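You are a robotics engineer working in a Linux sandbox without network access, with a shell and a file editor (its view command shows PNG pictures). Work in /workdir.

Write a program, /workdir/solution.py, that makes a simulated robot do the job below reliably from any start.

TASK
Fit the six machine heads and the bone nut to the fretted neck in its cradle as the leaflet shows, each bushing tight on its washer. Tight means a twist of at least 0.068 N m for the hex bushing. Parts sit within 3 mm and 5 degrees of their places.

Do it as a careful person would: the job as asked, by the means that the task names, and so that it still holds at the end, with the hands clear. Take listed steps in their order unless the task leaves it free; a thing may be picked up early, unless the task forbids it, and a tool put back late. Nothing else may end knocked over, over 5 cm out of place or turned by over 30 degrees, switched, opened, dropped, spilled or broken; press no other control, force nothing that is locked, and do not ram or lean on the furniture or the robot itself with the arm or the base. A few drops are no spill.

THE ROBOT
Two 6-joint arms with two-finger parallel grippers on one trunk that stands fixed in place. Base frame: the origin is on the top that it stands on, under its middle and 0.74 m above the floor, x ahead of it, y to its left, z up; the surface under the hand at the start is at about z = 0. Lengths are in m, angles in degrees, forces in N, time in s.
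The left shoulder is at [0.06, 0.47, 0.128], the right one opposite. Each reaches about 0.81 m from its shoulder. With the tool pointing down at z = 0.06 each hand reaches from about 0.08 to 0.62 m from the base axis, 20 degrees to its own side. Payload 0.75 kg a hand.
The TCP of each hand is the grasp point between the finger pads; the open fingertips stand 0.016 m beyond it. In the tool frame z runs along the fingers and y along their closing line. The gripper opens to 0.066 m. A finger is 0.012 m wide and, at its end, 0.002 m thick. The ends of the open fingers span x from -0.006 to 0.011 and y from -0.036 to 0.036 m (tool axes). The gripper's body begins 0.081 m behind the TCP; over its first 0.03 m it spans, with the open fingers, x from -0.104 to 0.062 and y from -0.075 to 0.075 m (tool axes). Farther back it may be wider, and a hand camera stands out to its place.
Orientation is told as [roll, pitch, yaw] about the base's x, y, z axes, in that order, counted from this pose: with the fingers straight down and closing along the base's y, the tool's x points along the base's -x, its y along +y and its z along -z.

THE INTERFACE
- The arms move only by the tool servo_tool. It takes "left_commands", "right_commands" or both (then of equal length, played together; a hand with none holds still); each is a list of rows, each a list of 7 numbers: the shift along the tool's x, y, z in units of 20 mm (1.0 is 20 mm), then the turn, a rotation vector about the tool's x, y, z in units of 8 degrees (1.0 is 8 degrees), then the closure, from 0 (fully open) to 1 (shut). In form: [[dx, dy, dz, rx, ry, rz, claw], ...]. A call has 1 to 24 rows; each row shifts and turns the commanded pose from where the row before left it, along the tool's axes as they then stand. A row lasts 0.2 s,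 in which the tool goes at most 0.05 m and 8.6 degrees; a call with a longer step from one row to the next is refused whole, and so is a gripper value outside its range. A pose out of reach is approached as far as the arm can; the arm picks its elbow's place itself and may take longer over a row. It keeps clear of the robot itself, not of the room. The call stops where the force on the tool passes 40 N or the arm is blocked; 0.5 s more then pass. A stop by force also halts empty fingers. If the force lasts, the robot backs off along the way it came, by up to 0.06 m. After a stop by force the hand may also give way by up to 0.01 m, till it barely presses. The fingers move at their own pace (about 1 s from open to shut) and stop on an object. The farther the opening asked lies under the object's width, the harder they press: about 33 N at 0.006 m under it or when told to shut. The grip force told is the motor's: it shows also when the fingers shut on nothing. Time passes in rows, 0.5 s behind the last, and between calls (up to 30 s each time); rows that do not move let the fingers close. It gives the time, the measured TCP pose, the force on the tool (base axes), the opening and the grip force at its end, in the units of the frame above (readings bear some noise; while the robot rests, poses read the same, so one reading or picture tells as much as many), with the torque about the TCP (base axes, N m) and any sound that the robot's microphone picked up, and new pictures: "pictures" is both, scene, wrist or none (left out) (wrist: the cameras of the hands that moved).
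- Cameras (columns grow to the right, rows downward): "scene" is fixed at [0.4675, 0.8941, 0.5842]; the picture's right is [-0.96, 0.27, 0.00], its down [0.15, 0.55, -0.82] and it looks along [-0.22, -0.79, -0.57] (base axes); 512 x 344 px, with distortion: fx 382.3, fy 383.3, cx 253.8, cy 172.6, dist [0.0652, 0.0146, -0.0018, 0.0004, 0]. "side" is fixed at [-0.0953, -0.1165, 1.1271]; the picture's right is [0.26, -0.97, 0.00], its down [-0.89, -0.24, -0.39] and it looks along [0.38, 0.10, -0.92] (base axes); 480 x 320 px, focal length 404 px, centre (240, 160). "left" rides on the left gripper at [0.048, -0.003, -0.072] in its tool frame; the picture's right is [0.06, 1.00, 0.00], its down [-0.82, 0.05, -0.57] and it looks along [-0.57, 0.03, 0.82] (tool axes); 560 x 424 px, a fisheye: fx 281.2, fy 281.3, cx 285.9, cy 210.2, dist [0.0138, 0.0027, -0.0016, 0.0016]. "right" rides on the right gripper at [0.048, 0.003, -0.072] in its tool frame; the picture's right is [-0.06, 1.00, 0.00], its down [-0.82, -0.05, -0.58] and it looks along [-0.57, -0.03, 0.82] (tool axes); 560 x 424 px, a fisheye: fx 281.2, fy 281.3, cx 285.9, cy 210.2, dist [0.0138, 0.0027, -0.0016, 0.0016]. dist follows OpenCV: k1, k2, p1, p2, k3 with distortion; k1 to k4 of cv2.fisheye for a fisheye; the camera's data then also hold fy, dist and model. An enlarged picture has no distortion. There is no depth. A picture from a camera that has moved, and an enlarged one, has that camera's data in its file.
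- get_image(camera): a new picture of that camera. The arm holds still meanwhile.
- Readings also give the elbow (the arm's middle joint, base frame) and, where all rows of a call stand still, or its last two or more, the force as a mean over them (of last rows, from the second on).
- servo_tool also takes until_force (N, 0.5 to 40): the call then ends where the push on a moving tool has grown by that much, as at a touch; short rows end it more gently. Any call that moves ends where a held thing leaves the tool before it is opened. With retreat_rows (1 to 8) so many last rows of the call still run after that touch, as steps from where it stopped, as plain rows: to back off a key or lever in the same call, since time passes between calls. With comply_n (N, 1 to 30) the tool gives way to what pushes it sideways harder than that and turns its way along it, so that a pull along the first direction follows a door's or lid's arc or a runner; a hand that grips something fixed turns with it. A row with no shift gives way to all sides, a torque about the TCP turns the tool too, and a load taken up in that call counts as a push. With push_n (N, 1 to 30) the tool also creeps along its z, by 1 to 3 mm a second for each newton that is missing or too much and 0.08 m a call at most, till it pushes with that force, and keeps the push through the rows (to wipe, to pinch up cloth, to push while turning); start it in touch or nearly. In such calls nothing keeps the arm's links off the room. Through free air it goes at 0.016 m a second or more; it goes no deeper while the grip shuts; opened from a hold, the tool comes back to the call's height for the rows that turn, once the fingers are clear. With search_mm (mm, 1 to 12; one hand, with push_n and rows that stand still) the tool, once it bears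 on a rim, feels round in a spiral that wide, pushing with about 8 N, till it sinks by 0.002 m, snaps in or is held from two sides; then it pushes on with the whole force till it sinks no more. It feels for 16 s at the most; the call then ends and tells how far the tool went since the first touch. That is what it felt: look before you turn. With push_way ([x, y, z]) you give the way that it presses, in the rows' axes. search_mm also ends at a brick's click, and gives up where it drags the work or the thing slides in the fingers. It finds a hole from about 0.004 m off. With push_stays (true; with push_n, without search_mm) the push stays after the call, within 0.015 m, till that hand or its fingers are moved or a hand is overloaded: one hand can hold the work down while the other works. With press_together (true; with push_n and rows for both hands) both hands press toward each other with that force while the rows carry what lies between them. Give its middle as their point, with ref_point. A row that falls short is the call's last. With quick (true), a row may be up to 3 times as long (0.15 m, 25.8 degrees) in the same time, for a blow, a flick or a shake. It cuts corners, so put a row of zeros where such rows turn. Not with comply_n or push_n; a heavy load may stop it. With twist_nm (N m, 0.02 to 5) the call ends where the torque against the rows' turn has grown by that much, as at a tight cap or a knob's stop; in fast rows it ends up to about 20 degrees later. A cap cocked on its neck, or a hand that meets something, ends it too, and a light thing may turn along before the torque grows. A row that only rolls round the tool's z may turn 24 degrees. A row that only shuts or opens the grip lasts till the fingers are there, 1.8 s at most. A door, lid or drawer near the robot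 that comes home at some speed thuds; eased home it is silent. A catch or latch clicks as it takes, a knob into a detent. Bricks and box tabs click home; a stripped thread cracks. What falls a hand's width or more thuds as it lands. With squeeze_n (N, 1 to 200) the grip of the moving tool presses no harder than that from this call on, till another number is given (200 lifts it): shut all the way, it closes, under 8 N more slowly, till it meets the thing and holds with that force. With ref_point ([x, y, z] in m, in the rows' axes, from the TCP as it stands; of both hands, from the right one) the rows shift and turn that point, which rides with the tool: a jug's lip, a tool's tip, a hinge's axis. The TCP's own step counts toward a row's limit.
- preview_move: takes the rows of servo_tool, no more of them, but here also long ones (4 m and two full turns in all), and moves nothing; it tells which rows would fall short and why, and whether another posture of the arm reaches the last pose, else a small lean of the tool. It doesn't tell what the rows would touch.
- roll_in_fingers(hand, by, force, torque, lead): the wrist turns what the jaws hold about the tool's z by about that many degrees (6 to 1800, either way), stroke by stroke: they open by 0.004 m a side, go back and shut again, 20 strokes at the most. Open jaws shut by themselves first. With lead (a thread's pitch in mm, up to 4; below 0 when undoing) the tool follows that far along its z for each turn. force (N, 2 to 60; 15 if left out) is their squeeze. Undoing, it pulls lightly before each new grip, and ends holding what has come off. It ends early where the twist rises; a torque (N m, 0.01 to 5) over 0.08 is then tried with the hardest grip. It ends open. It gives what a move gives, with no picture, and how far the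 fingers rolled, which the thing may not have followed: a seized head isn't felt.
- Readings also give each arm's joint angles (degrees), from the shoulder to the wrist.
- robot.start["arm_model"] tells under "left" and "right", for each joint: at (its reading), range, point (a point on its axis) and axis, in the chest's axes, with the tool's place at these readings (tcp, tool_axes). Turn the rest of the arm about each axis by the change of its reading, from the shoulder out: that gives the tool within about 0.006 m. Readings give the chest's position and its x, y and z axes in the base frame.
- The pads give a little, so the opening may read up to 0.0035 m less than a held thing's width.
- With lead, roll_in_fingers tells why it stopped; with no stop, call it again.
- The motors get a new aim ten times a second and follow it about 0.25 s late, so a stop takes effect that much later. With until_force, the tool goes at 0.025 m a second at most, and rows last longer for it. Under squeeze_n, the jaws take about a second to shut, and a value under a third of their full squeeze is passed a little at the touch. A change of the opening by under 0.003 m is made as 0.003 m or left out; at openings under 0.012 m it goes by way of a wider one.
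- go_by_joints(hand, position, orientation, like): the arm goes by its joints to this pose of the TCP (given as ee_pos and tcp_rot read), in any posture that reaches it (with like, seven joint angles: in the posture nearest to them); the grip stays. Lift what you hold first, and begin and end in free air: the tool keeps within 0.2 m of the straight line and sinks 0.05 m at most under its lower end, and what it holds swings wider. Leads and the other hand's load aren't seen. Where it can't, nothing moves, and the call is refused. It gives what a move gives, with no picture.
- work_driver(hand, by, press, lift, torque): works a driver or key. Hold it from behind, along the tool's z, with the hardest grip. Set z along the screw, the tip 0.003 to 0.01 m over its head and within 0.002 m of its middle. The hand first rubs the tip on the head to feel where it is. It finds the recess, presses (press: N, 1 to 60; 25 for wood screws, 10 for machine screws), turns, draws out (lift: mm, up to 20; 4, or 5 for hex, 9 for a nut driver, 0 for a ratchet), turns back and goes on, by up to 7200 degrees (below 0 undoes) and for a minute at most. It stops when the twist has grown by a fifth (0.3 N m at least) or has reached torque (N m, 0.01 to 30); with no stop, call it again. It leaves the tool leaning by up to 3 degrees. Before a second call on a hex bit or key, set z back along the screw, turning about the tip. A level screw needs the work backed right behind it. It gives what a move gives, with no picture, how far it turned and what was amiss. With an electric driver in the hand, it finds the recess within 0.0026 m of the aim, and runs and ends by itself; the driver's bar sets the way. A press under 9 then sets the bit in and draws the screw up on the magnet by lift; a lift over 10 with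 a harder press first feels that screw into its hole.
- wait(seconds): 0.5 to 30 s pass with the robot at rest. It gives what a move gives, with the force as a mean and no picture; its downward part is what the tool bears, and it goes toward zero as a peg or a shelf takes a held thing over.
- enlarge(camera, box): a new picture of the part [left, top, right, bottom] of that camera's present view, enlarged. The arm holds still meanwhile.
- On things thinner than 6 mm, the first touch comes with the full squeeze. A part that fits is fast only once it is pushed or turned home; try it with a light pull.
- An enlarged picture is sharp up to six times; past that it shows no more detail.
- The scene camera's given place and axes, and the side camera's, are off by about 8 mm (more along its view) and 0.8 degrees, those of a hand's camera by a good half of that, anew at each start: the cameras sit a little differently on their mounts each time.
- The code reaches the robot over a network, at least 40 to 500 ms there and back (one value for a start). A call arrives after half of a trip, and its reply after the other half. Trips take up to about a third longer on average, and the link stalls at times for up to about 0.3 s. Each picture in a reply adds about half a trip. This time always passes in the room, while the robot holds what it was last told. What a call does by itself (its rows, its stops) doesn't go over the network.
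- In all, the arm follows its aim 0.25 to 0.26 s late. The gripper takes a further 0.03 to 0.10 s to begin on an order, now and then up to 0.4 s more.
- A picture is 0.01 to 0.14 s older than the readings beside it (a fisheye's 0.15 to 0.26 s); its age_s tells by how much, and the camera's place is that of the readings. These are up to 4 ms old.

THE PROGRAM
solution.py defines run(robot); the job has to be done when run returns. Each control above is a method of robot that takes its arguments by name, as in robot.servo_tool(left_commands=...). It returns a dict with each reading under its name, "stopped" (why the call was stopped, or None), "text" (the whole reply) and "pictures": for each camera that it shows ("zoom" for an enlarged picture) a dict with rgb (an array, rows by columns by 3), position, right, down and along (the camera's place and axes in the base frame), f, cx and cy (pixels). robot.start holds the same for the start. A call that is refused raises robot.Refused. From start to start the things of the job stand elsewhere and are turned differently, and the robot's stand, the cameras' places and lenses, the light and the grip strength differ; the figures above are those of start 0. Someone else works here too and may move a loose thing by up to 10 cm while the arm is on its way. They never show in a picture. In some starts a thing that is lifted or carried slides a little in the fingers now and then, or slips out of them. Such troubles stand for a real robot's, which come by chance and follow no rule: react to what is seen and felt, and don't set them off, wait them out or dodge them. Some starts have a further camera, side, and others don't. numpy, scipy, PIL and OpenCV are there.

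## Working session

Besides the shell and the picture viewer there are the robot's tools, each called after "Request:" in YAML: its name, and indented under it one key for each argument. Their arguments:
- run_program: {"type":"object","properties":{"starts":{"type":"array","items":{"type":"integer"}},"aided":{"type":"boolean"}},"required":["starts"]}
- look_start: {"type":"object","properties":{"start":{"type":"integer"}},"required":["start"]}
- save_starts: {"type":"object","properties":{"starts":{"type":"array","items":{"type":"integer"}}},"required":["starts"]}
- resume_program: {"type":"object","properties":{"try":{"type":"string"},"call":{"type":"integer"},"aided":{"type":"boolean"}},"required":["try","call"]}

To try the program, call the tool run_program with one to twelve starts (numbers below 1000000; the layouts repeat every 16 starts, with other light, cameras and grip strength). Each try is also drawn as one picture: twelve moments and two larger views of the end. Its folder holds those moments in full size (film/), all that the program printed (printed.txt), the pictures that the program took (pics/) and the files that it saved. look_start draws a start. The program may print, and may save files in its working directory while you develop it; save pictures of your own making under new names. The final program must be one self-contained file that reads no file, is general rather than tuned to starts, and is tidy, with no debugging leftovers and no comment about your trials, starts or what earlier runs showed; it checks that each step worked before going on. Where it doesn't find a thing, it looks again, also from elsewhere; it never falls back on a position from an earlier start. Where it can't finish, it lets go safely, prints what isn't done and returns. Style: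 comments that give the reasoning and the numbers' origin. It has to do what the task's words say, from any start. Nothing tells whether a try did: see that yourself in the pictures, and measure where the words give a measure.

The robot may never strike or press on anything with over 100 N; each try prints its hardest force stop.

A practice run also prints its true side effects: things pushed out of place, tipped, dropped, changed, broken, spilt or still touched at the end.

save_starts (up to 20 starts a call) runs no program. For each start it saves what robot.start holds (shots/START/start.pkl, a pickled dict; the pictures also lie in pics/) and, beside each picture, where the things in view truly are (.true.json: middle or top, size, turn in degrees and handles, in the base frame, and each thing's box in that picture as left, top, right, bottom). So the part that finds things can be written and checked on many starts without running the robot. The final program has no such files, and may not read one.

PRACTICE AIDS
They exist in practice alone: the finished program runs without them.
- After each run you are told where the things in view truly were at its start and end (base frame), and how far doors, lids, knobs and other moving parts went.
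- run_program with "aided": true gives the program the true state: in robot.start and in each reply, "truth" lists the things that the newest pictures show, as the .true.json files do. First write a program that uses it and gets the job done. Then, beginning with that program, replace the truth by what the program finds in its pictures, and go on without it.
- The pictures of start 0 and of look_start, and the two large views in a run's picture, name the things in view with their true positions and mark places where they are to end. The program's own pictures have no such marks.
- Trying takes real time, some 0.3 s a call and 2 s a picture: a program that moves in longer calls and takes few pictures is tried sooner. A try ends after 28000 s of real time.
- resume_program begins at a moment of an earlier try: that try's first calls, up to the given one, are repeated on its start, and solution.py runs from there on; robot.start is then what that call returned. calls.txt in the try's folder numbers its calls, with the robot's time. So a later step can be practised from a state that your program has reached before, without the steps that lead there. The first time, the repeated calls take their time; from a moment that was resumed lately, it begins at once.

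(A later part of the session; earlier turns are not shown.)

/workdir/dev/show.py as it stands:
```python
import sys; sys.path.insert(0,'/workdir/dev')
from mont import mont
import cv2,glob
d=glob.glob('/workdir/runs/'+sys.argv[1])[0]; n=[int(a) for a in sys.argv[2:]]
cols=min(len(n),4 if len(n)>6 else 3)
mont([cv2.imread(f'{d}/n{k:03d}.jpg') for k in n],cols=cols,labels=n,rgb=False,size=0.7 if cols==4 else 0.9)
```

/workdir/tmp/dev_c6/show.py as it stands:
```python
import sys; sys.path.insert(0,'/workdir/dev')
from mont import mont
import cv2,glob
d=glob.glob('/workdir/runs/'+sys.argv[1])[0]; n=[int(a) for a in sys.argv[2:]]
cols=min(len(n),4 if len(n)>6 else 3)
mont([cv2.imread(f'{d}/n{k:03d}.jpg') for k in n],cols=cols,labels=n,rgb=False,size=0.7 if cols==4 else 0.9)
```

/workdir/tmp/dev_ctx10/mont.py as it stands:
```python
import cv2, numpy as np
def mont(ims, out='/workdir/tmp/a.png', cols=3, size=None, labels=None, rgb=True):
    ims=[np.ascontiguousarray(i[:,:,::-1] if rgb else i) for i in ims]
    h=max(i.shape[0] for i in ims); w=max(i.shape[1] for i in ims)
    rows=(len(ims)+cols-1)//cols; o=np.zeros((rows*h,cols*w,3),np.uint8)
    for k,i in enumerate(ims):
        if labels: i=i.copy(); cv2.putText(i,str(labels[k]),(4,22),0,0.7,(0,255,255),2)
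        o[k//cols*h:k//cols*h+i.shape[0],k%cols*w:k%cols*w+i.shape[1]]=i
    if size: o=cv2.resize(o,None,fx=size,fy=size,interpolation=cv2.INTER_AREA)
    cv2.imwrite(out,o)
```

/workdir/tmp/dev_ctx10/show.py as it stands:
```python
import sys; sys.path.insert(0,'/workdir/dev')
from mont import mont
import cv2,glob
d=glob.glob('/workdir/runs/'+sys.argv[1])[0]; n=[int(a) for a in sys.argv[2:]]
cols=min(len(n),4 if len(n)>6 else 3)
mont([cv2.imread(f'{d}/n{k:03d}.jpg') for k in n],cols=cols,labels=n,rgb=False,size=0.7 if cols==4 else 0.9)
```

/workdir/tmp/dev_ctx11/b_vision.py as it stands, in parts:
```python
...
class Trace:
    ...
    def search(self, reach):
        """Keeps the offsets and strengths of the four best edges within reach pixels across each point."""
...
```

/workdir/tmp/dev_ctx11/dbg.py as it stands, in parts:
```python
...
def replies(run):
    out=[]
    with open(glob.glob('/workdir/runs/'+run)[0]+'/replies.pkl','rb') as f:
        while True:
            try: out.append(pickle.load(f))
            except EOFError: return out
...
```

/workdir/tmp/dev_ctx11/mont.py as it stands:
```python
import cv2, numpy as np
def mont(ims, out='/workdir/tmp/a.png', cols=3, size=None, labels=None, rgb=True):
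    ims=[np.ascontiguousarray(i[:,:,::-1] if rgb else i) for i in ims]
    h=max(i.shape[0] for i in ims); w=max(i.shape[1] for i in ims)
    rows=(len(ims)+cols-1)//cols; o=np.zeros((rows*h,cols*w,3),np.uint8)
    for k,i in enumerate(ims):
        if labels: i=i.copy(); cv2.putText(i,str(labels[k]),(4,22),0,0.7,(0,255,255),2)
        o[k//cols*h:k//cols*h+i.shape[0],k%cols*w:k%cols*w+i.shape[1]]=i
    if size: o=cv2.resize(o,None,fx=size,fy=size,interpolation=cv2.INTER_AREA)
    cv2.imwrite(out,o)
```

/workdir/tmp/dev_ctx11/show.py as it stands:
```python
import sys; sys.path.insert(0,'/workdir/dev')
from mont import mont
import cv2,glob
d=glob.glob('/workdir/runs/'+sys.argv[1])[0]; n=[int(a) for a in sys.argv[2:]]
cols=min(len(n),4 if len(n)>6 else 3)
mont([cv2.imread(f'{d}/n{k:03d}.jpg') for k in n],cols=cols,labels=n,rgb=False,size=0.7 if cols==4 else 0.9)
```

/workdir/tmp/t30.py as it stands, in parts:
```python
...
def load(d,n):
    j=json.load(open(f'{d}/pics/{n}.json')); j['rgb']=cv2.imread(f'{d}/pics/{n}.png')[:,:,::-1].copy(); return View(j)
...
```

```bash
cd /workdir && cat dev/f_find.py dev/g_bench.py
```

```text
# ---------------------------------------------------------------- finding things on the table

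CELL = 2.0
CORNER = np.array([-120.0, -680.0])
GRID = np.stack(np.meshgrid(np.arange(CORNER[0], 880, CELL), np.arange(CORNER[1], 720, CELL)), axis=-1)

# Hues are brightness, warmth and greenness in log colours, counted from the bare table; these are as the cameras show them.
HUE_MIX = np.array([[1 / 3, 1, -0.5], [1 / 3, 0, 1], [1 / 3, -1, -0.5]], np.float32)
BARE, MAPLE, ROSEWOOD, WALNUT = (0, 0, 0), (0.33, 0.3, 0.04), (-0.55, 0.44, -0.1), (-0.3, 0.53, -0.03)
GREEN, STEEL = (-0.25, -0.19, 0.26), (0.3, 0.1, 0)

# The large things as seen from above: outlines and their hues, painted in this order.
PAINTS = {
    "nest": [(oblong(62, 100, 0, 0), BARE), (oblong(52, 93, 0, 0, (0, -7)), MAPLE), (oblong(39, 66, 0, 0), GREEN)],
    "neck": [(oblong(48, 125, 0, 0, (0, -30)), BARE), (ends_of(HEADSTOCK, 0), MAPLE), (oblong(21, 33, 0, 0, (0, -122)), ROSEWOOD)],
    "strip": [(oblong(50, 117, 0, 0), BARE), (oblong(38, 105, 0, 0), WALNUT)] + [(circle(7, 0, peg), STEEL) for peg in PEGS],
}


def on_table(places, height):
    return np.concatenate([places, np.full(places.shape[:-1] + (1,), float(height))], axis=-1)


def hues(view):
    """A whole picture's hues, and where it shows something other than the black robot."""
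    tones = view.tones(0.7) @ HUE_MIX
    pixels = view.project(on_table(GRID[280:600:4, 90:400:4], 0).reshape(-1, 3))  # x 60 to 680, y -120 to 520
    seen = sample(tones, pixels[view.holds(pixels)][None])[0]
    seen = seen[seen[:, 0] > np.percentile(seen[:, 0], 90) - 0.9]
    apart = (seen[:, None] - seen[None, ::20]) * [0.4, 1, 1]
    alike = np.linalg.norm(apart, axis=2) < 0.1
    tones = tones - np.median(seen[alike[:, np.argmax(alike.sum(0))]], axis=0)  # the commonest tone is the table's
    black = (tones[..., 0] < -0.45) & (tones[..., 1] < 0.25) & (tones[..., 2] < 0.08)
    black = cv2.morphologyEx(black.astype(np.uint8), cv2.MORPH_OPEN, np.ones((7, 7)))
    return tones, cv2.dilate(black, np.ones((9, 9))) == 0


class Overview:
    """The table from above in cells of 4 mm, each from the nearest picture that shows it."""

    def __init__(self, views):
        self.points = on_table(GRID[::2, ::2], 10)
        self.hues = np.zeros(self.points.shape, np.float32)
        nearest = np.full(self.points.shape[:2], 600.0)
        for view in views:
            tones, clear = hues(view)
            pixels, distance = view.project(self.points), np.linalg.norm(self.points - view.frame[:3, 3], axis=2)
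            better = view.holds(pixels, 3) & (sample(clear.astype(np.float32), pixels) > 0.99) & (distance < nearest)
            self.hues[better], nearest[better] = sample(tones, pixels)[better], distance[better]
        self.power = np.sum(self.hues ** 2, axis=2) + np.float32(0.1) * (nearest == 600)  # unseen is not the same as bare

    def match(self, paint, yaws):
        """The correlation of a painted pattern where it fits best, and its pose there."""
        half = int(np.linalg.norm(paint[0][0], axis=1).max() / (2 * CELL)) + 1
        best = (-1.0, None)
        for yaw in yaws:
            pattern = np.zeros((2 * half + 1, 2 * half + 1, 4), np.float32)
            for outline, hue in paint:
                corners = ((outline @ turn(Z, yaw).T)[:, :2] / (2 * CELL) + half) * 16
                cv2.fillPoly(pattern, [corners.astype(np.int32)], (*hue, 1), shift=4)
            alike = sum(cv2.filter2D(self.hues[..., k], -1, pattern[..., k]) for k in range(3))
            own = np.sum(pattern[..., :3] ** 2)
            score = alike / np.sqrt(own * np.maximum(cv2.filter2D(self.power, -1, pattern[..., 3]), 0.3 * own))
            cell = np.unravel_index(np.argmax(score), score.shape)
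            if score[cell] > best[0]:
                best = score[cell], pose(self.points[cell] * [1, 1, 0], turn(Z, yaw))
        return best

    def paper_corner(self, relief):
        """The near left corner of the wide white area that is none of the known things; the wall lies farther back."""
        white = (self.hues[..., 0] > 0.17) & (self.hues[..., 1] < 0.25) & (relief.under(self.points) == 0)
        wide = cv2.morphologyEx(white.astype(np.uint8), cv2.MORPH_OPEN, np.ones((5, 9))) > 0
        wide &= self.points[..., 0] > self.points[relief.under(self.points) > 0][:, 0].mean()
        points = self.points[wide]
        return (1.0, pose(points[np.argmax(points @ [-5, 1, 0])] * [1, 1, 0])) if len(points) else (0.0, pose())


MARK_HEIGHT = 6.0  # a resting part shows its colour about this far over what it rests on


def spots(view, ground, near=None):
    """The small white, brass and steel spots: their colours and places, the largest first.

    A spot needs bare table about it, unless it lies within 120 mm of the place near which something has fallen.
    """
    tones, clear = hues(view)
    bare = (np.abs(tones - [-0.05, 0, 0]) < [0.25, 0.1, 0.07]).all(2).astype(np.float32)
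    excess = tones - (cv2.medianBlur(np.clip(128 + 100 * tones, 0, 255).astype(np.uint8), 41) - 128.0) / 100
    white = ((excess[..., 0] > 0.11) | (excess[..., 1] < -0.15) & (tones[..., 0] > 0.2)) & (tones[..., 1] < 0.27)
    brass = (excess[..., 1] > 0.3) & (tones[..., 2] > 0.08)
    steel = cv2.morphologyEx((excess[..., 0] > 0.07).astype(np.uint8), cv2.MORPH_CLOSE, np.ones((9, 9))) > 0  # fills a thin ring
    found = []
    for colour, marked, least, most in (("white", white, 60, 900), ("brass", brass, 35, 900), ("steel", steel, 90, 400)):
        marked = cv2.morphologyEx((marked & clear).astype(np.uint8), cv2.MORPH_OPEN, np.ones((3, 3)))
        _, _, stats, middles = cv2.connectedComponentsWithStats(marked)
        for count, pixel in zip(stats[1:, cv2.CC_STAT_AREA], middles[1:]):
            line = np.array([view.on_level(pixel, height + MARK_HEIGHT) for height in range(70, -1, -1)])
            point = line[np.argmax(line[:, 2] - MARK_HEIGHT < ground.under(line) + 0.5)]
            distance = np.linalg.norm(point - view.frame[:3, 3])
            area = count * (distance / view.focal[0]) ** 2
            if least < area < most and distance < 480 and view.holds(pixel, 12):
                ring = view.project(circle(16 if colour == "white" else 11, point[2], point))[None]
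                likely = sample(bare, ring).mean() > 0.55 or near is not None and np.linalg.norm((point - near)[:2]) < 120
                if likely and sample(clear.astype(np.float32), ring).min() > 0.5:
                    found.append((area, colour, point))
    return [spot[1:] for spot in sorted(found, key=lambda spot: -spot[0])]


class Grip:
    """A way to take a part: hold is the tool's pose in the part's frame, with the spot bite mm up the middle of the pads."""

    def __init__(self, spot, closing, approach, bite, width, cost):
        axes = np.array([np.cross(closing, approach), closing, approach]).T
        self.hold = pose(spot - axes @ [PAD, 0, TIP - bite], axes)
        self.spot, self.bite, self.gape, self.cost = np.array(spot, float), bite, width + 8, cost
        self.eased = self.hold  # the hold for standing the part up, of which it may do the last bit by itself

    def taking(self, frame):
        return frame @ self.hold

    def letting_go(self, stop):
        return stop @ (self.eased if stop[2, 2] > 0.99 else self.hold)


def rests_on(faces, balance, margin):
    """The poses of a convex body on those faces that lie under its centre of mass with a margin, the lowest first."""
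    rests = {}
    for *normal, offset in faces:
        height = -(np.dot(normal, balance) + offset)
        level = Rotation.align_vectors([-Z], [normal])[0].as_matrix()
        foot = circle(margin * height, 0.001 - height, sides=8) @ level + balance
        if (foot @ faces[:, :3].T + faces[:, 3]).max() < 0:
            rests.setdefault((round(height, 1), round(normal[2], 1)), pose([0, 0, -offset], level))  # like faces count once
    return [rests[key] for key in sorted(rests)]


class Kind:
    """A kind of small part. Its marks are the points that show as spots of its colour."""

    def __init__(self, name, count, shape, colour, marks, balance, grips):
        self.name, self.count, self.shape, self.colour, self.marks = name, count, shape, colour, marks
        self.fitting, self.grips = grips, list(grips)  # it is only fitted in the grips given here; more are added to move it
        self.radius = np.linalg.norm(shape.corners() - marks[0], axis=1).max()
        hull = ConvexHull(np.vstack([shape.corners()] + [ring for s in shape.solids for ring in (s.low, s.high)]))
        self.hull = hull.points[hull.vertices]
        # It is only put down in a firm rest, but may be found in any; the centre of mass is only estimated.
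        self.rests, self.any_rests = rests_on(hull.equations, balance, 0.13), rests_on(hull.equations, balance, 0.03)


def around(step):
    return [turn(Z, angle)[:, 0] for angle in range(0, 360, step)]


def low_grips(rest, spot, closing, width, cost):
    """Leaning grips on a part in one of its rests, each raised till the fingertips' lower corner clears the table by 1.3 mm."""
    for lean in (0, 20, 30, 37, 42, 47, 52, -20, -30, -37, -42, -47, -52):
        point = apply(rest, spot)
        point[2] = max(point[2], 1.3 + 5 * abs(np.sin(np.radians(lean))) + 3 * np.cos(np.radians(lean)))
        yield Grip(apply(inverse(rest), point), closing @ rest[:3, :3], turn(closing, lean) @ -Z @ rest[:3, :3], 3, width, cost + abs(lean) / 60)


def post_grips(*leans):
    """A head is taken by its post, which leaves the housing free for the pocket; it tips easily, so the fingers come wide open."""
    return [Grip((0, 0, 27), closing, turn(closing, lean) @ -Z, 8, 18, abs(lean) / 30 + 0.5 * max(0, -closing[1]))
            for closing in around(15) for lean in leans]


def righting_grips(rest, side):
    """Grips on the post of a head that has fallen over; it tips back onto its foot from 50 degrees, so it is let go at up to 30."""
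    for grip in low_grips(rest, (0, 0, 20), side * unit(np.cross(Z, rest[:3, 2])), 18, 2):
        tilt = np.clip(np.degrees(np.arccos(-grip.hold[2, 2])) - 35, 0, 30)
        grip.eased = pose(Z * tilt / 6, turn(np.cross(grip.hold[:3, 2], -Z), tilt)) @ grip.hold
        if grip.hold[2, 2] < 0.4:
            yield grip


HEAD = Kind("machine head", 6, head_shape(), "white", [(30, -4, 7), (0, 0, 10)], (6, -0.8, 7.8), post_grips(0, -15, 15, -30))
HEAD.grips += post_grips(30, -42, 42, -52, 52, -70, 70, -90, 90)  # these reach farther, but hide the housing from the camera
HEAD.grips += [grip for rest in HEAD.any_rests[1:] for side in (-1, 1) for grip in righting_grips(rest, side)]
# A bushing is taken by its hex, as deep as the table lets the fingertips go.
BUSHING = Kind("bushing", 6, bushing_shape(), "brass", [(0, 0, -1)], (0, 0, -0.4), [
    Grip((0, 0, 2.25), closing, turn(closing, lean) @ -Z, bite, 11, (3 - bite) / 2 + (lean < 0))
    for closing in around(30) for lean in (0, 20, 35, 42, 50, 70, 85, 100, 115, 135, 180, -20, -35, -42, -50, -70, -85, -100, -115, -135)
    for bite in (3, 2, 1)])
# Where it lies too far out for that, it is first brought closer in a grip from end to end or askew.
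BUSHING.grips += [grip for closing in around(10) for along in [abs(closing @ BUSHING.rests[0][:3, 2])] if along > 0.15
                  for grip in low_grips(BUSHING.rests[0], (0, 0, 0.5 - 2 * along), closing, 13.5, 2.5 + 4 * along * (1 - along))]
# One that stands on its hex is laid down by its thread.
BUSHING.grips += [Grip((0, 0, -6.3), closing, turn(closing, lean) @ Z, 3, 11, 3) for closing in around(30) for lean in (-54, -46, 46, 54)]
# The nut is taken by its faces, above the 4 mm that sink into the slot; one that has fallen over is turned up by its ends.
NUT = Kind("nut", 1, nut_shape(), "white", [(0, 0, 7)], (0, 0, 4.9), [
    Grip((0, 0, 8.5), side * Y, turn(Y, lean) @ -Z, 2.3 - abs(lean) / 12, 5, abs(lean) / 20) for side in (-1, 1) for lean in range(-30, 31, 10)])
NUT.grips += [grip for rest in NUT.rests for angle, width in ((0, 42), (90, 10), (180, 42), (270, 10))
              for grip in low_grips(rest, (0, 0, 5), turn(Z, angle) @ rest[:3, 0], width, 2)]
# A washer is taken by its rim. Off its peg there is no room under it, so the fingertips stop over it and feel their way down.
FEELING = -2
WASHER = Kind("washer", 6, washer_shape(), "steel", [(0, 0, 1)], (0, 0, 0.7), [
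    Grip((0, 0, 0.5), closing, turn(closing, lean) @ -Z, bite, 15, 6 if bite == FEELING else abs(lean) / 15)
    for closing in around(15) for lean, bite in ((0, 2.5), (-12, 2.5), (12, 2.5), (-24, 2.5), (24, 2.5), (0, FEELING), (180, FEELING))])
# One that lies upside down on a peg is taken aslant to be turned over; at 49 degrees the gripper's motor nears the table.
ASLANT = [Grip((0, 0, 1), closing, turn(closing, lean) @ Z, 2.5, 15, (49 - lean) / 5) for closing in around(15) for lean in (48, 45, 42)]
UPSIDE_DOWN = pose(Z * 1.5, turn(X, 180))
RESTING = (4, 4, 2, 1.5, 1.5, 8)  # how far the guess of a resting part's pose may be off


def identify(view, kind, mark, point, screens):
    """The best fit of a part that rests on a level surface with a mark at a point, or on the line of sight to that."""
    pixel, guesses = view.project(point), []
    for rest in kind.any_rests:
        tries = []
        for yaw in np.arange(0, 360, 8):
            frame = pose(Z * (point[2] - MARK_HEIGHT), turn(Z, yaw)) @ rest
            level = apply(frame, mark)[2]
            frame = shifted(frame, view.on_level(pixel, level) - apply(frame, mark))
            trace = Trace(view, kind.shape, frame, screens)
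            if len(trace.points) > 15:
                shift, score = trace.best_shift(3.5 * trace.scale, 5)
                tries.append((score * len(trace.points) ** 0.3, shifted(frame, view.on_level(pixel + shift, level) - view.on_level(pixel, level))))
        guesses += [frame for _, frame in sorted(tries, key=lambda one: -one[0])[:3]]
    fits = [fit([view], kind.shape, frame, RESTING, [screens], reach=2) for frame in guesses]
    return max(fits, key=lambda found: found.support, default=Fit(pose()))


# ---------------------------------------------------------------- what stands where

class Part:
    def __init__(self, kind, frame):
        self.kind, self.frame, self.fitted = kind, frame, False
        self.setbacks = []  # the arms and grips with which it went badly where it lies
        self.deferred = False  # whether it was passed over for want of a grip

    def solids(self):
        return [solid.moved(self.frame) for solid in self.kind.shape.bodies()]

    def grounded(self):
        """Its pose, where what is seen within 4 mm of the table is taken to lie on it."""
        lowest = apply(self.frame, self.kind.hull)[:, 2].min()
        return shifted(self.frame, -Z * lowest * (lowest < 4))


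def cradle_solids():
    """Board, nest, middle rest and heel block, from the middle of the nest's top."""
    return [box(52, (-573, 87), (-27, -13)), box(39, (-66, 66), (-13, 0)), box(42, (-256, -228), (-13, 18)),
            box(46, (-542, -513), (-13, 18))]


def neck_solids():
    rows = [(neck_half_width(y), y) for y in (HEEL, -84)]
    return [Solid(ends_of(HEADSTOCK[2:], 0), ends_of(HEADSTOCK[2:], HEADSTOCK_TOP)), box(35, (-84, -60), (0, HEADSTOCK_TOP)),
            Solid(ends_of(rows, 0), ends_of(rows, FRETBOARD_TOP))]


# The neck is taken by its sides, where it balances.
NECK = Kind("neck", 1, Shape(neck_solids()) + neck_shape(), None, [(0, 0, 0)], (0, -260, 14), [
    Grip((0, y, 23), side * X, -Z, 11, 46.5, abs(y + 268) / 15) for y in (-268, -280, -250) for side in (-1, 1)])


def strip_solids():
    return strip_shape().solids + [Solid(circle(4, 0, peg, 8), circle(4, 22.5, peg, 8)) for peg in PEGS + PINS]


def leaflet_solids():
    """The easel: its sheet leans back to a ridge, and its prop comes down 190 mm behind the sheet's foot."""
    return [Solid(*([[-4, y, 0], [145, y, 270], [192, y, 0]] for y in (-426, 2)))]


def column(radius, height, at):
    return Solid(circle(radius, 0, at, 12), circle(radius, height, at, 12))


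# The robot's camera mast, and the two arms' feet with their turrets, of which it keeps 25 mm clear.
ROBOT_SOLIDS = [column(68, 900, (0, 0))] + [column(radius, height, (60, y)) for y in (-470, 470) for radius, height in ((105, 22), (88, 215))]


class Relief:
    """The height of the highest thing over each cell. A pose that is free here can be reached straight from above."""

    def __init__(self, solids, margin=2.0):
        self.heights = np.zeros(GRID.shape[:2])
        for solid in solids:
            corners = (np.vstack([solid.low, solid.high])[:, :2] - CORNER) / CELL
            low, high = np.maximum(corners.min(0) - 3, 0).astype(int), np.maximum(corners.max(0) + 4, 0).astype(int)
            patch = np.s_[low[1]:high[1], low[0]:high[0]]
            sideways, up = solid.normals[:, :2], solid.normals[:, 2]
            room = solid.limits + margin * np.linalg.norm(sideways, axis=1) - GRID[patch] @ sideways.T
            level = room / np.where(np.abs(up) < 1e-6, 1e-6, up)
            top = np.minimum(level[..., up > -1e-6].min(-1), max(solid.low[:, 2].max(), solid.high[:, 2].max()))
            inside = top > level[..., up <= -1e-6].max(-1, initial=-1)
            self.heights[patch] = np.maximum(self.heights[patch], np.where(inside, top, 0))

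    def under(self, points):
        cells = np.clip(np.rint((points[..., :2] - CORNER) / CELL).astype(int), 0, np.array(GRID.shape[1::-1]) - 1)
        return self.heights[cells[..., 1], cells[..., 0]]

    def room(self, points):
        return np.min(points[..., 2] - self.under(points))


class Bench:
    """The poses of the large things, and the small parts that have been found."""

    SHAPES = {"nest": nest_shape(), "neck": neck_shape() + fretboard_shape(-102, -330), "strip": strip_shape(),
              "leaflet": leaflet_shape(), "wall": Shape().draw([[0, 0, 0], [0, 330, 0]])}
    SOLIDS = {"nest": cradle_solids(), "neck": neck_solids(), "strip": strip_solids(), "leaflet": leaflet_solids(),
              "wall": [box(150, (-900, 900), (0, 900)).moved(pose([147, 0, 0]))]}

    def __init__(self):
        self.frames, self.parts = {}, []

    def solids(self, without=()):
        large = [solid.moved(frame) for name, frame in self.frames.items() if name not in without for solid in self.SOLIDS[name]]
        return large + [solid for part in self.parts if part not in without for solid in part.solids()]

    def screens(self, point, radius, without=()):
        """What may hide the ball about a point; it is shrunk a little, since things touch."""
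        return [solid.shrunk(0.8) for solid in self.solids(without) if solid.clearance(point) < radius + 40]

    def loose(self, kind):
        return [part for part in self.parts if part.kind is kind and not part.fitted]

    def lacks(self, kind):
        return kind.count - sum(part.kind is kind for part in self.parts)

    def find_large(self, views, screens, names):
        """Finds large things by their colours and then by their edges, and tells whether all were found."""
        overview, found = Overview(views), 0
        for name in names:
            if name == "leaflet":
                score, frame = overview.paper_corner(Relief(self.solids(), margin=6))
            else:
                score, frame = overview.match(PAINTS[name], range(-20, 21, 4) if name == "nest" else range(0, 360, 4))
            # The leaflet's print blurs its corner and has lines like its left edge, so the outermost good fit is taken.
            shifts = [Y * y for y in range(-24, 130, 12)] if name == "leaflet" else [Z * NEST_TOP * (name == "nest")]
            fits = [fit(views, self.SHAPES[name], shifted(frame, shift), (8, 8, 1, 0.3, 0.3, 4), screens, reach=10) for shift in shifts]
            edges = max(fits, key=lambda one: one.share + one.frame[1, 3] / 1500)
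            note("large", name, score, edges.share, edges.frame[:3, 3], heading(edges.frame[:3, 0]), sorted({(round(f.frame[1, 3]), round(float(f.share), 2)) for f in fits}))
            if score > 0.35 and edges.share > 0.75:
                self.frames[name], found = edges.frame, found + 1
        return found == len(names)

    def find_wall(self, views, screens):
        """The wall stands behind the easel's prop; where its foot doesn't show, it is taken to touch the prop."""
        nearest = apply(self.frames["leaflet"], [[192, 0, 0], [192, -424, 0]])[:, 0].max()
        fits = [fit(views, self.SHAPES["wall"], pose([nearest + x, 150, 0]), (15, 0.1, 0.1, 0.1, 0.1, 1.5), screens, reach=8)
                for x in range(0, 80, 12)]
        self.frames["wall"] = next((f.frame for f in fits if f.share > 0.5), pose([nearest, 0, 0]))

    def find_parts(self, arm, view, kinds, near):
        """Takes a close look at each spot of the picture that no known thing explains."""
        eye = view.frame[:3, 3]
        for colour, point in spots(view, Relief(self.solids([*self.parts, "leaflet", "wall"]), margin=0), near):
            wanted = [kind for kind in kinds if kind.colour == colour and self.lacks(kind)]
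            if not wanted or any(solid.hides(point[None], eye, grow=3)[0] for solid in self.solids()):
                continue
            close = arm.look(point, max(kind.radius for kind in wanted) + 10)
            screens = arm.screens() + self.screens(point, 20)
            for kind, mark in [(kind, mark) for kind in wanted for mark in kind.marks]:
                found = identify(close, kind, mark, point, screens)
                note("spot", colour, point, kind.name, found.share, found.count, found.frame[:3, 3], found.frame[2, 2], view=close, items=[(kind.shape, found.frame)])
                twice = any(np.linalg.norm(part.frame[:2, 3] - found.frame[:2, 3]) < 9 for part in self.parts)
                # A plain shape, or a few edges of any shape, also fit other things.
                if found.share > (0.85 if kind in (BUSHING, NUT) else 0.76) and found.support > 7 and not twice:
                    self.parts.insert(0, Part(kind, found.frame))  # a part that has fallen may lie in the others' way, so it goes first
                    break
```

```bash
cd /workdir && python3 dev/show.py 039_start164 157 158 159 161 167 186 && grep -n "care tray\|washer" runs/039_start164/printed.txt | head
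```

```text
1:FAILED washer 6 a washer is not in sight
```

View /workdir/tmp/a.png

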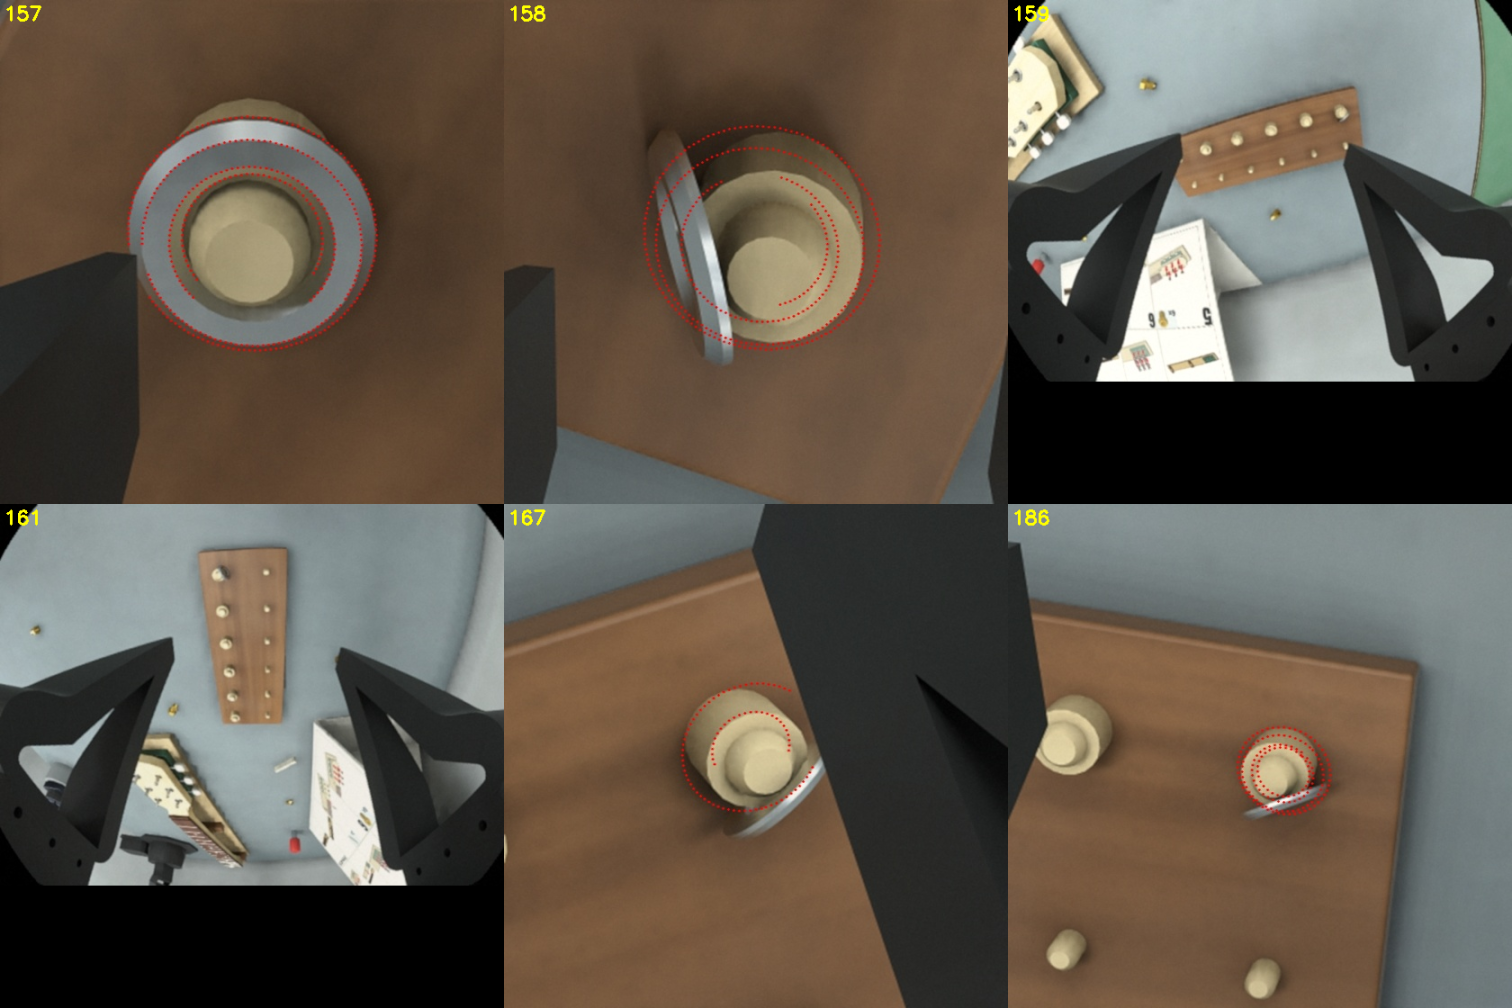

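```bash
cd /workdir && cat > tmp/t50.py <<'E'
import re,glob,numpy as np
np.set_printoptions(precision=1,suppress=True,linewidth=200)
rows=[]
for f in sorted(glob.glob('runs/03[79]_*/log.txt')):
    kind=None
    for l in open(f):
        m=re.search(r'plan (\w+)',l)
        if m: kind=m.group(1)
        if ' descend ' in l:
            v=[np.array(x.split(),float) for x in re.findall(r'\[([-\d\. e]+)\]',l)[1:]]
            rows.append((f[5:17],l.split(']')[0],kind,v)); kind=None
for k in ('washer','machine','bushing','nut',None):
    r=[x for x in rows if x[2]==k]
    lat=np.array([np.hypot(*x[3][0][:2]) for x in r]); z=np.array([x[3][0][2] for x in r])
    print(k,len(r),'lat',np.percentile(lat,[50,90,99,100]),'z',np.percentile(z,[0,1,10,50,90]))
    for x in r:
        if any(np.hypot(*p[:2])>3.3 and p[2]<4 for p in x[3]): print('   ',x[0],x[1],*x[3])
E
python3 tmp/t50.py; cat > tmp/t51.py <<'E'
import sys,pickle,glob,numpy as np
np.set_printoptions(precision=2,suppress=True,linewidth=200)
d=glob.glob('runs/'+sys.argv[1])[0]; a,b=map(int,sys.argv[2:4])
with open(d+'/replies.pkl','rb') as f:
    while True:
        try: r=pickle.load(f)
        except EOFError: break
        if a<=r[0]<=b and 'left_ee_pos' in r[3]:
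            print(r[0],len(r[2].get('left_commands',[])),np.array(r[3]['left_joint angles'])[[0,1,3,4,5,6]],'aim before',r[4][0][0],r[4][0][1])
E
python3 tmp/t51.py 039_start164 535 545
```

```text
washer 137 lat [1.9 3.6 5.4 6. ] z [1.5 2.6 5.2 7.  8.4]
    039_start164 [543 808 [-3.5 -4.4  2.9] [-2.2 -1.2  2.4] [-1.4 -1.2  1.8] [-0.3 -0.4  0.6]
machine 171 lat [1.7 2.9 4.2 5.7] z [1.8 2.7 5.6 7.3 8.8]
    039_start162 [215 340 [0.9 0.5 7.9] [-1.7 -3.3  3.8] [0.7 0.9 3.9] [-0.4  0.3  0.6]
    039_start172 [185 275 [ 0.3 -2.6  7.1] [-1.1  3.4  3.6] [ 0.1 -1.2  4.5] [ 0.2 -0.4 -0.3]
    039_start175 [114 217 [-2.2 -2.6  3.6] [ 1.5 -1.3  7.3] [-1.2 -0.3  1.7] [-0.9  0.3  0.1]
bushing 220 lat [1.6 3.  8.  9.7] z [-0.6  1.4  4.9  6.8  8.6]
    039_start167 [910 1288 [1.8 3.  1.3] [-0.8 -3.1  5.8] [-1.6  3.   2.5] [ 0.1 -0.3 -0.9]
    039_start169 [1036 1918 [0.3 1.3 4.8] [-2.6 -3.   3.9] [0.1 1.4 3.7] [-0.6 -0.1  0.3]
    039_start175 [659 1039 [-4.2 -1.3  2.9] [-3.  -1.   2.9] [ 0.  -0.   2.3] [0.2 0.1 0.2]
nut 36 lat [1.1 2.7 3.5 3.5] z [3.6 3.7 5.1 7.1 8.8]
    037_start132 [1225 1867 [-0.4 -3.5  3.9] [-1.  -0.8  2.6] [-0.7 -0.4  1.9] [-0.3  0.5  0. ]
    037_start134 [1141 1712 [-1.3  1.2  6.2] [ 2.5 -2.3  3.6] [-0.2 -0.4  1.2] [-0.7 -0.2 -0.3]
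None 788 lat [1.7 3.4 4.9 6.8] z [-0.7  1.5  4.1  6.6  8.5]
    037_start106 [953 1848 [-0.5  3.6  1.3] [-0.5  1.   3. ] [-0.1 -1.1  3. ]
    037_start128 [98 177 [3.5 2.8 1.7] [2.3 2.  1.7] [ 0.2 -0.6  0.6]
    037_start130 [432 573 [3.3 3.6 3. ] [-0.6  0.   2.2]
    037_start131 [331 483 [3.7 1.4 2.4] [0.6 2.  1.9] [-0.4 -0.   2.2]
    037_start132 [165 276 [2.9 3.6 4.7] [3.2 1.1 3.8] [ 0.2 -0.6  3. ]
    037_start139 [424 563 [2.5 2.6 3.5] [-1.  -0.2  4.1] [ 0.1 -0.4  3.9]
    037_start142 [133 222 [3.7 2.6 3.3] [1.6 0.8 2.6] [-0.3 -0.6  1.7]
    037_start142 [515 674 [-3.8  0.1  3.5] [ 2.5 -0.8  7.4] [ 0.4 -0.3  2.4]
    037_start142 [602 804 [-1.5 -0.7  7.7] [2.  3.4 3.1] [ 0.2 -0.5  4.3]
    037_start142 [1017 1480 [-1.4  1.1  4.1] [2.2 3.1 3.9] [-0.2 -0.8  2.2]
    039_start167 [197 288 [-0.1  4.3  1.5] [ 1.5 -1.4  6. ] [ 0.3 -0.5  3.5]
    039_start167 [967 1365 [ 0.4 -1.7  5.9] [2.7 2.  3.9] [1.3 1.1 4.1] [-0.4  0.1  0.1]
    039_start168 [180 278 [ 1.2 -1.7  7.3] [ 1.7 -2.   6.1] [ 2.9 -1.9  4.6] [ 2.6 -2.2  2.3]
    039_start169 [1159 2147 [ 1.7  2.1 -0.1] [2.2 2.9 2.3] [ 0.3 -0.1  2.1]
    039_start170 [92 175 [1.8 3.3 3.8] [ 2.7 -2.   5. ] [ 0.6 -0.6  2.5]
    039_start175 [397 621 [-1.9 -0.5  5.7] [2.8 1.9 3.7] [ 0.1 -0.6  2.6]
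535 4 [ 60.3  19.3  91.    1.9  69.  -61.9] aim before [-60.7   22.5   92.31  -2.22  64.8   61.99] [ 0. -1. -1.  0.  1.  0.]
538 12 [ 16.6  20.1  96.9   2.   59.6 -52.4] aim before [-60.52  18.35  90.48  -1.96  69.26  61.94] [ 1.  1.  1.  1. -1. -1.]
540 3 [ 18.   22.1  97.8   2.3  58.3 -51. ] aim before [-16.44  20.37  97.46  -1.64  59.34  52.25] [-1.  1.  1.  1. -1. -1.]
541 3 [ 17.4  22.2  97.9   2.5  58.1 -51.3] aim before [-17.62  22.4   98.16  -1.99  58.08  51.35] [0. 1. 0. 0. 0. 0.]
542 3 [ 17.4  22.4  97.6   2.5  58.3 -50.9] aim before [-16.94  22.4   97.57  -2.19  58.31  51.45] [0. 1. 0. 0. 0. 0.]
543 3 [ 17.3  22.7  97.4   2.5  58.3 -50.9] aim before [-16.75  22.61  97.29  -2.19  58.31  51.45] [0. 1. 0. 0. 0. 0.]
544 1 [ 17.3  22.7  97.4   2.5  58.3 -50.9] aim before [-16.59  22.94  97.07  -2.19  58.31  51.45] [0. 1. 0. 0. 0. 0.]
545 1 [ 17.3  22.7  97.4   2.5  58.3 -50.9] aim before [-16.59  22.94  97.07  -2.19  58.31  51.45] [0. 1. 0. 0. 0. 0.]
```

```bash
cd /workdir && cat > tmp/t52.py <<'E'
import re,glob,numpy as np
np.set_printoptions(precision=1,suppress=True,linewidth=200)
A=[]
for f in sorted(glob.glob('runs/039_*/log.txt')):
    hs=[]
    for l in open(f):
        if 'GAUGE' in l:
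            h=float(re.findall(r'\[([-\d\. e]+)\]',l)[1].split()[2])-15.5
        if ' stroke ' in l:
            w=l.split('] stroke ')[1].split()
            v=[np.array(x.split(),float) for x in re.findall(r'\[([-\d\. e]+)\]',l)[1:]]
            t=max(3,h)
            hs.append((h,t+v[1][2],t+v[2][2],float(w[1]),float(w[0]),np.hypot(*v[1][:2])))
            h-=float(w[0])/360
    hs=np.array(hs); A.append(hs)
    low=hs[hs[:,0]<3.5]
    print(f[5:17],len(hs),'at closing',np.percentile(low[:,1],[0,10,50,90,100]),'after',np.percentile(low[:,2],[0,10,50,90,100]),'ungripped',[(round(x[0],1),round(x[1],1),x[3]) for x in hs if not 8<x[3]<10.2])
A=np.vstack(A); print(len(A),np.sort(A[:,1])[:25]); print(np.sort(A[:,2])[:25]); print('over hex bottom',np.sort(A[:,1]-np.maximum(A[:,0],0))[-25:])
E
python3 tmp/t52.py; awk '/CHECKPOINT 17/{f=1} f' runs/039_start171/log.txt | grep -v " see " | cut -c1-200 | tail -75 | head -62
```

```text
039_start161 49 at closing [2.1 2.5 3.1 3.8 6. ] after [1.5 2.1 2.6 3.3 5.8] ungripped [(np.float64(-0.0), np.float64(6.0), np.float64(4.2))]
039_start162 52 at closing [1.2 2.3 2.9 4.1 5.8] after [0.6 1.7 2.7 3.6 5.5] ungripped [(np.float64(0.1), np.float64(5.8), np.float64(4.1)), (np.float64(0.3), np.float64(3.8), np.float64(4.2)), (np.float64(-0.0), np.float64(5.2), np.float64(4.1))]
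[1177 1668] ON POST bushing 0.97 [-0.26  0.62 16.6 ] [-0.05 -0.66 31.55] #228
[1177 1668] GAUGE [ 0.06  0.04 15.48] washer 0.82 0.05
[1183 1677] descend [-3.1 -0.2  3. ] [0.4 1.7 2.8] [-1.6 -0.1  3.2] -> [-0.18 -0.1  -0.18] 0.31
[1185 1679] STOPPED servo_tool stopped in row 3 (left hand): the torque grew by the amount asked; the commanded pose is now the measured one
[1185 1679] stroke 12.89 9.50 -0.09 [ 0.9 -1.9  1.3] [-0.08 -0.2  -0.18] [-0.21 -0.37 -0.17]
[1199 1690]   twists [0.04 0.08 0.13 0.15 0.09 0.15 0.06 0.07 0.09 0.03 0.02 0.04 0.03 0.04] 10.40
[1204 1696] ON POST bushing 0.94 [ 0.59 -0.06 16.01] [-0.97 -0.59 69.41] #230
[1204 1696] GAUGE [ 0.13  0.08 15.57] washer 0.83 -0.68
[1210 1704] descend [ 0.2 -1.9  5. ] [-0.  -0.5  3.4] [-0.1 -0.3  2.6] -> [-0.28  0.19  0.41] 0.55
[1212 1706] STOPPED servo_tool stopped in row 2 (left hand): the torque grew by the amount asked; the commanded pose is now the measured one
[1212 1706] stroke 5.83 9.40 0.02 [-0.9  1.2 -1.1] [ 0.51  0.78 -1.41] [ 1.11  1.77 -1.22]
[1226 1717]   twists [0.13 0.12 0.12 0.16 0.09 0.09 0.08 0.08 0.13 0.06 0.1  0.11 0.04 0.05] 10.00
[1234 1726] STOPPED servo_tool stopped in row 3 (left hand): the torque grew by the amount asked; the commanded pose is now the measured one
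[1234 1726] stroke 21.42 9.40 0.07 [-0.7  1.4 -0.8] [0.06 0.43 0.8 ] [0.68 1.27 0.49]
[1248 1737]   twists [0.1  0.1  0.09 0.01 0.01 0.03 0.05 0.1  0.05 0.03 0.11 0.08 0.01 0.07] 4.30
[1253 1743] ON POST bushing 0.96 [-0.17  0.73 17.16] [ 0.13 -0.97  6.27] #232
[1253 1743] GAUGE [ 0.05  0.03 15.47] washer 0.84 0.53
[1258 1750] descend [-2.  -1.4  4.9] [1.4 0.6 4.3] [-0.4 -0.6  4.3] -> [-0.76  0.23  0.18] 0.15
[1260 1752] STOPPED servo_tool stopped in row 2 (left hand): the torque grew by the amount asked; the commanded pose is now the measured one
[1260 1752] stroke 6.83 9.50 0.07 [ 0.3 -1.6  0.4] [0.07 0.21 0.18] [0.31 0.74 0.28]
[1274 1764]   twists [ 0.12  0.08  0.19  0.07  0.08  0.04  0.08  0.04  0.03  0.   -0.07 -0.03 -0.06 -0.04] 9.90
[1279 1769] STOPPED servo_tool stopped in row 3 (left hand): the torque grew by the amount asked; the commanded pose is now the measured one
[1279 1769] stroke 19.19 9.50 0.05 [ 0.3 -0.8 -0.4] [ 0.03  0.02 -0.13] [ 0.81  1.28 -0.13]
[1293 1780]   twists [ 0.1   0.12  0.15  0.11  0.1   0.11  0.14  0.09  0.08  0.09  0.05  0.05  0.03 -0.04] 10.00
[1301 1788] STOPPED servo_tool stopped in row 3 (left hand): the torque grew by the amount asked; the commanded pose is now the measured one
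[1301 1788] stroke 19.22 9.50 0.07 [ 1.2 -0.5  0.3] [-0.19  0.32 -0.43] [ 0.89  1.59 -0.43]
[1304 1791]   twists [0.2  0.13 0.1 ] 9.90
[1306 1794] MISHAP a bushing does not come tight
[1310 1799] ON POST bushing 0.97 [ 0.38  0.28 15.94] [-0.43 -1.16 60.71] #234
[1310 1799] GAUGE [ 0.12  0.07 15.54] washer 0.82 -0.68
[1319 1809] descend [-1.6 -1.1  6.9] [ 0.1 -0.1  4.9] [ 0.1 -0.2  1.8] -> [ 0.95 -0.58 -0.01] 0.52
[1321 1811] STOPPED servo_tool stopped in row 2 (left hand): the torque grew by the amount asked; the commanded pose is now the measured one
[1321 1811] stroke 5.02 9.50 0.02 [-0.2 -1.2 -0.1] [-0.17 -0.37 -0.22] [ 0.49  0.76 -0.32]
[1324 1814]   twists [0.13 0.21 0.11] 9.90
[1329 1821] ON POST bushing 0.93 [-0.34  0.65 16.82] [-0.11 -1.   -0.15] #236
[1329 1821] GAUGE [ 0.05  0.03 15.49] washer 0.83 0.20
[1329 1821] CHECKPOINT 18
[1329 1821] plan bushing [377.93 418.89   5.05] cost 1.48 direct left grip 613
[1337 1835] descend [-0.   0.4  7.2] [-0.8  0.8  3.2] [ 1.3 -0.3  3.3] -> [ 0.09  0.18 -0.15] 0.08
[1338 1836] gripped 10.50 19.60
[1340 1837] in hand True [ 0.1  -0.1  -0.03] [-0.75  1.83  1.  ]
[1344 1847] in hand True [ 0.06 -0.11  0.06] [-0.77  1.51  1.09]
[1348 1852] descend [-1.7  1.3  5.2] [0.6 2.7 4.6] -> [-0.01 -0.8   3.31] 0.39
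[1353 1856] sink 10.45 [-0.1  0.1 10.5  0. ] [-0.  -0.4  9.2  1.7] [-0.3 -0.6  7.6  3. ] [-0.1  0.1  4.6  3. ] [-0.4  0.9  0.4  1.9]
[1354 1856] in hand True [ 0.09 -0.09 -0.01] [-0.82  1.59  1.01]
[1354 1856] sunk 10.05 [-0.49  0.87  0.46] 0.30
[1360 1867] ON POST bushing 0.98 [-0.12  0.81 23.19] [-0.06 -0.32 29.83] #243
[1360 1867] GAUGE [ 0.    0.   21.39] washer 0.86 0.59
[1365 1874] descend [1.6 0.9 7.8] [ 1.7 -0.   6.7] [-0.  -0.2  2.4] -> [-0.36  0.33 -0.28] 0.38
[1367 1879] stroke 310.23 9.40 0.03 [-0.8 -0.3  2.8] [-0.26  0.43 -0.38] [-0.11  0.11 -1.2 ]
[1372 1889] stroke 299.31 9.40 0.03 [-2.1  3.3 -0.3] [-0.68  0.78 -0.34] [ 0.36 -0.34 -1.15]
[1378 1902] stroke 299.27 9.40 0.02 [-2.1  3.   0.1] [ 0.54  0.09 -0.29] [ 0.34 -0.08 -0.93]
[1384 1915] stroke 299.93 9.40 -0.01 [-1.4  1.7  0.5] [-0.03  0.76 -0.07] [ 0.36 -0.2   0.11]
[1389 1926] stroke 298.99 9.40 -0.02 [ 0.4 -0.6 -0.1] [0.11 0.53 0.2 ] [0.33 0.11 0.16]
[1393 1935] stroke 299.65 9.40 -0.03 [-3.6  2.7 -1.2] [-0.15 -0.06  0.1 ] [ 0.24 -0.18 -0.04]
[1397 1945] stroke 299.62 9.40 0.01 [-4.2  3.6 -0.8] [-0.07  0.57 -0.31] [ 0.02  0.14 -0.24]
[1401 1954] STOPPED servo_tool stopped in row 5 (left hand): the torque grew by the amount asked; the commanded pose is now the measured one
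[1401 1954] stroke 85.04 9.40 -0.02 [ 3.3 -4.2  1.2] [ 0.15 -0.06 -0.6 ] [-0.14 -0.05 -0.34]
[1405 1957]   twists [0.06 0.17 0.17 0.09] 9.50
[1410 1962] ON POST bushing 0.92 [ 0.13  0.37 17.  ] [-0.38 -1.35 -8.57] #245
[1410 1962] GAUGE [ 0.04  0.03 15.57] washer 0.83 0.66
[1410 1962] CHECKPOINT 19Traceback (most recent call last):
  File "/workdir/tmp/t52.py", line 16, in <module>
    low=hs[hs[:,0]<3.5]
           ~~^^^^^
IndexError: too many indices for array: array is 1-dimensional, but 2 were indexed
```

```bash
cd /workdir && sed -i 's/    hs=np.array(hs); A.append(hs)/    if not hs: continue\n    hs=np.array(hs); A.append(hs)/; s/(round(x\[0\],1),round(x\[1\],1),x\[3\])/"%.1f %.1f %.1f"%(x[0],x[1],x[3])/' tmp/t52.py && python3 tmp/t52.py; for s in 161 162 165 167 168 169 170 171 172 173 175; do echo -n "$s "; grep " stroke " runs/039_start$s/log.txt | awk '$4>280{s+=$6;n++} END{printf "%.3f %d ", s/n, n}'; grep -c twists runs/039_start$s/log.txt; done
```

```text
039_start161 49 at closing [2.1 2.5 3.1 3.8 6. ] after [1.5 2.1 2.6 3.3 5.8] ungripped ['-0.0 6.0 4.2']
039_start162 52 at closing [1.2 2.3 2.9 4.1 5.8] after [0.6 1.7 2.7 3.6 5.5] ungripped ['0.1 5.8 4.1', '0.3 3.8 4.2', '-0.0 5.2 4.1']
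039_start165 52 at closing [2.1 2.5 3.2 4.1 6.5] after [1.8 2.1 2.9 3.8 6.7] ungripped ['0.1 4.3 0.0', '1.6 6.5 0.0', '0.0 3.9 4.2']
039_start167 51 at closing [1.  2.4 3.  4.4 5.8] after [0.8 1.6 2.7 3.5 5. ] ungripped ['0.1 5.8 4.3']
039_start168 49 at closing [2.1 2.5 2.9 3.5 6.6] after [1.7 2.  2.6 3.2 6.4] ungripped ['1.7 6.6 4.0']
039_start169 49 at closing [2.3 2.5 3.2 3.8 5.1] after [1.9 2.2 2.8 3.5 4.5] ungripped ['0.1 3.8 4.3']
039_start170 49 at closing [1.9 2.4 2.9 4.  5.1] after [1.6 1.8 2.7 3.6 4.5] ungripped []
039_start171 60 at closing [1.6 2.3 3.  4.2 6.1] after [1.3 2.1 2.8 4.5 5.9] ungripped ['0.9 4.5 0.0', '0.0 4.9 4.4', '-0.0 4.4 4.4', '0.1 4.0 4.4', '0.8 6.1 4.4', '0.1 3.4 0.0']
039_start172 48 at closing [0.3 2.2 3.1 3.8 4.9] after [0.1 1.6 2.6 3.2 4.4] ungripped []
039_start173 41 at closing [0.3 2.6 3.1 3.8 5.2] after [0.2 1.9 2.9 3.6 5.2] ungripped ['-0.0 5.2 4.2']
039_start175 49 at closing [2.  2.4 2.9 4.  4.9] after [1.9 1.9 2.6 3.6 4.7] ungripped ['0.0 4.9 4.1']
549 [0.3 0.3 0.5 1.  1.1 1.2 1.4 1.6 1.6 1.7 1.9 2.  2.  2.1 2.1 2.1 2.1 2.1 2.2 2.2 2.2 2.2 2.2 2.3 2.3]
[0.1 0.2 0.6 0.6 0.8 1.1 1.2 1.3 1.5 1.5 1.6 1.6 1.6 1.6 1.6 1.6 1.6 1.7 1.7 1.7 1.7 1.7 1.8 1.8 1.8]
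over hex bottom [3.6 3.6 3.6 3.6 3.7 3.7 3.7 3.7 3.7 3.9 3.9 3.9 4.  4.2 4.4 4.8 4.9 4.9 4.9 5.2 5.2 5.3 5.7 5.7 6. ]
161 0.014 42 6
162 0.011 41 10
165 0.017 44 6
167 0.018 44 7
168 0.026 41 6
169 0.021 42 6
170 0.011 43 6
171 0.020 46 12
172 0.014 40 6
173 0.015 35 6
175 0.014 42 7
```

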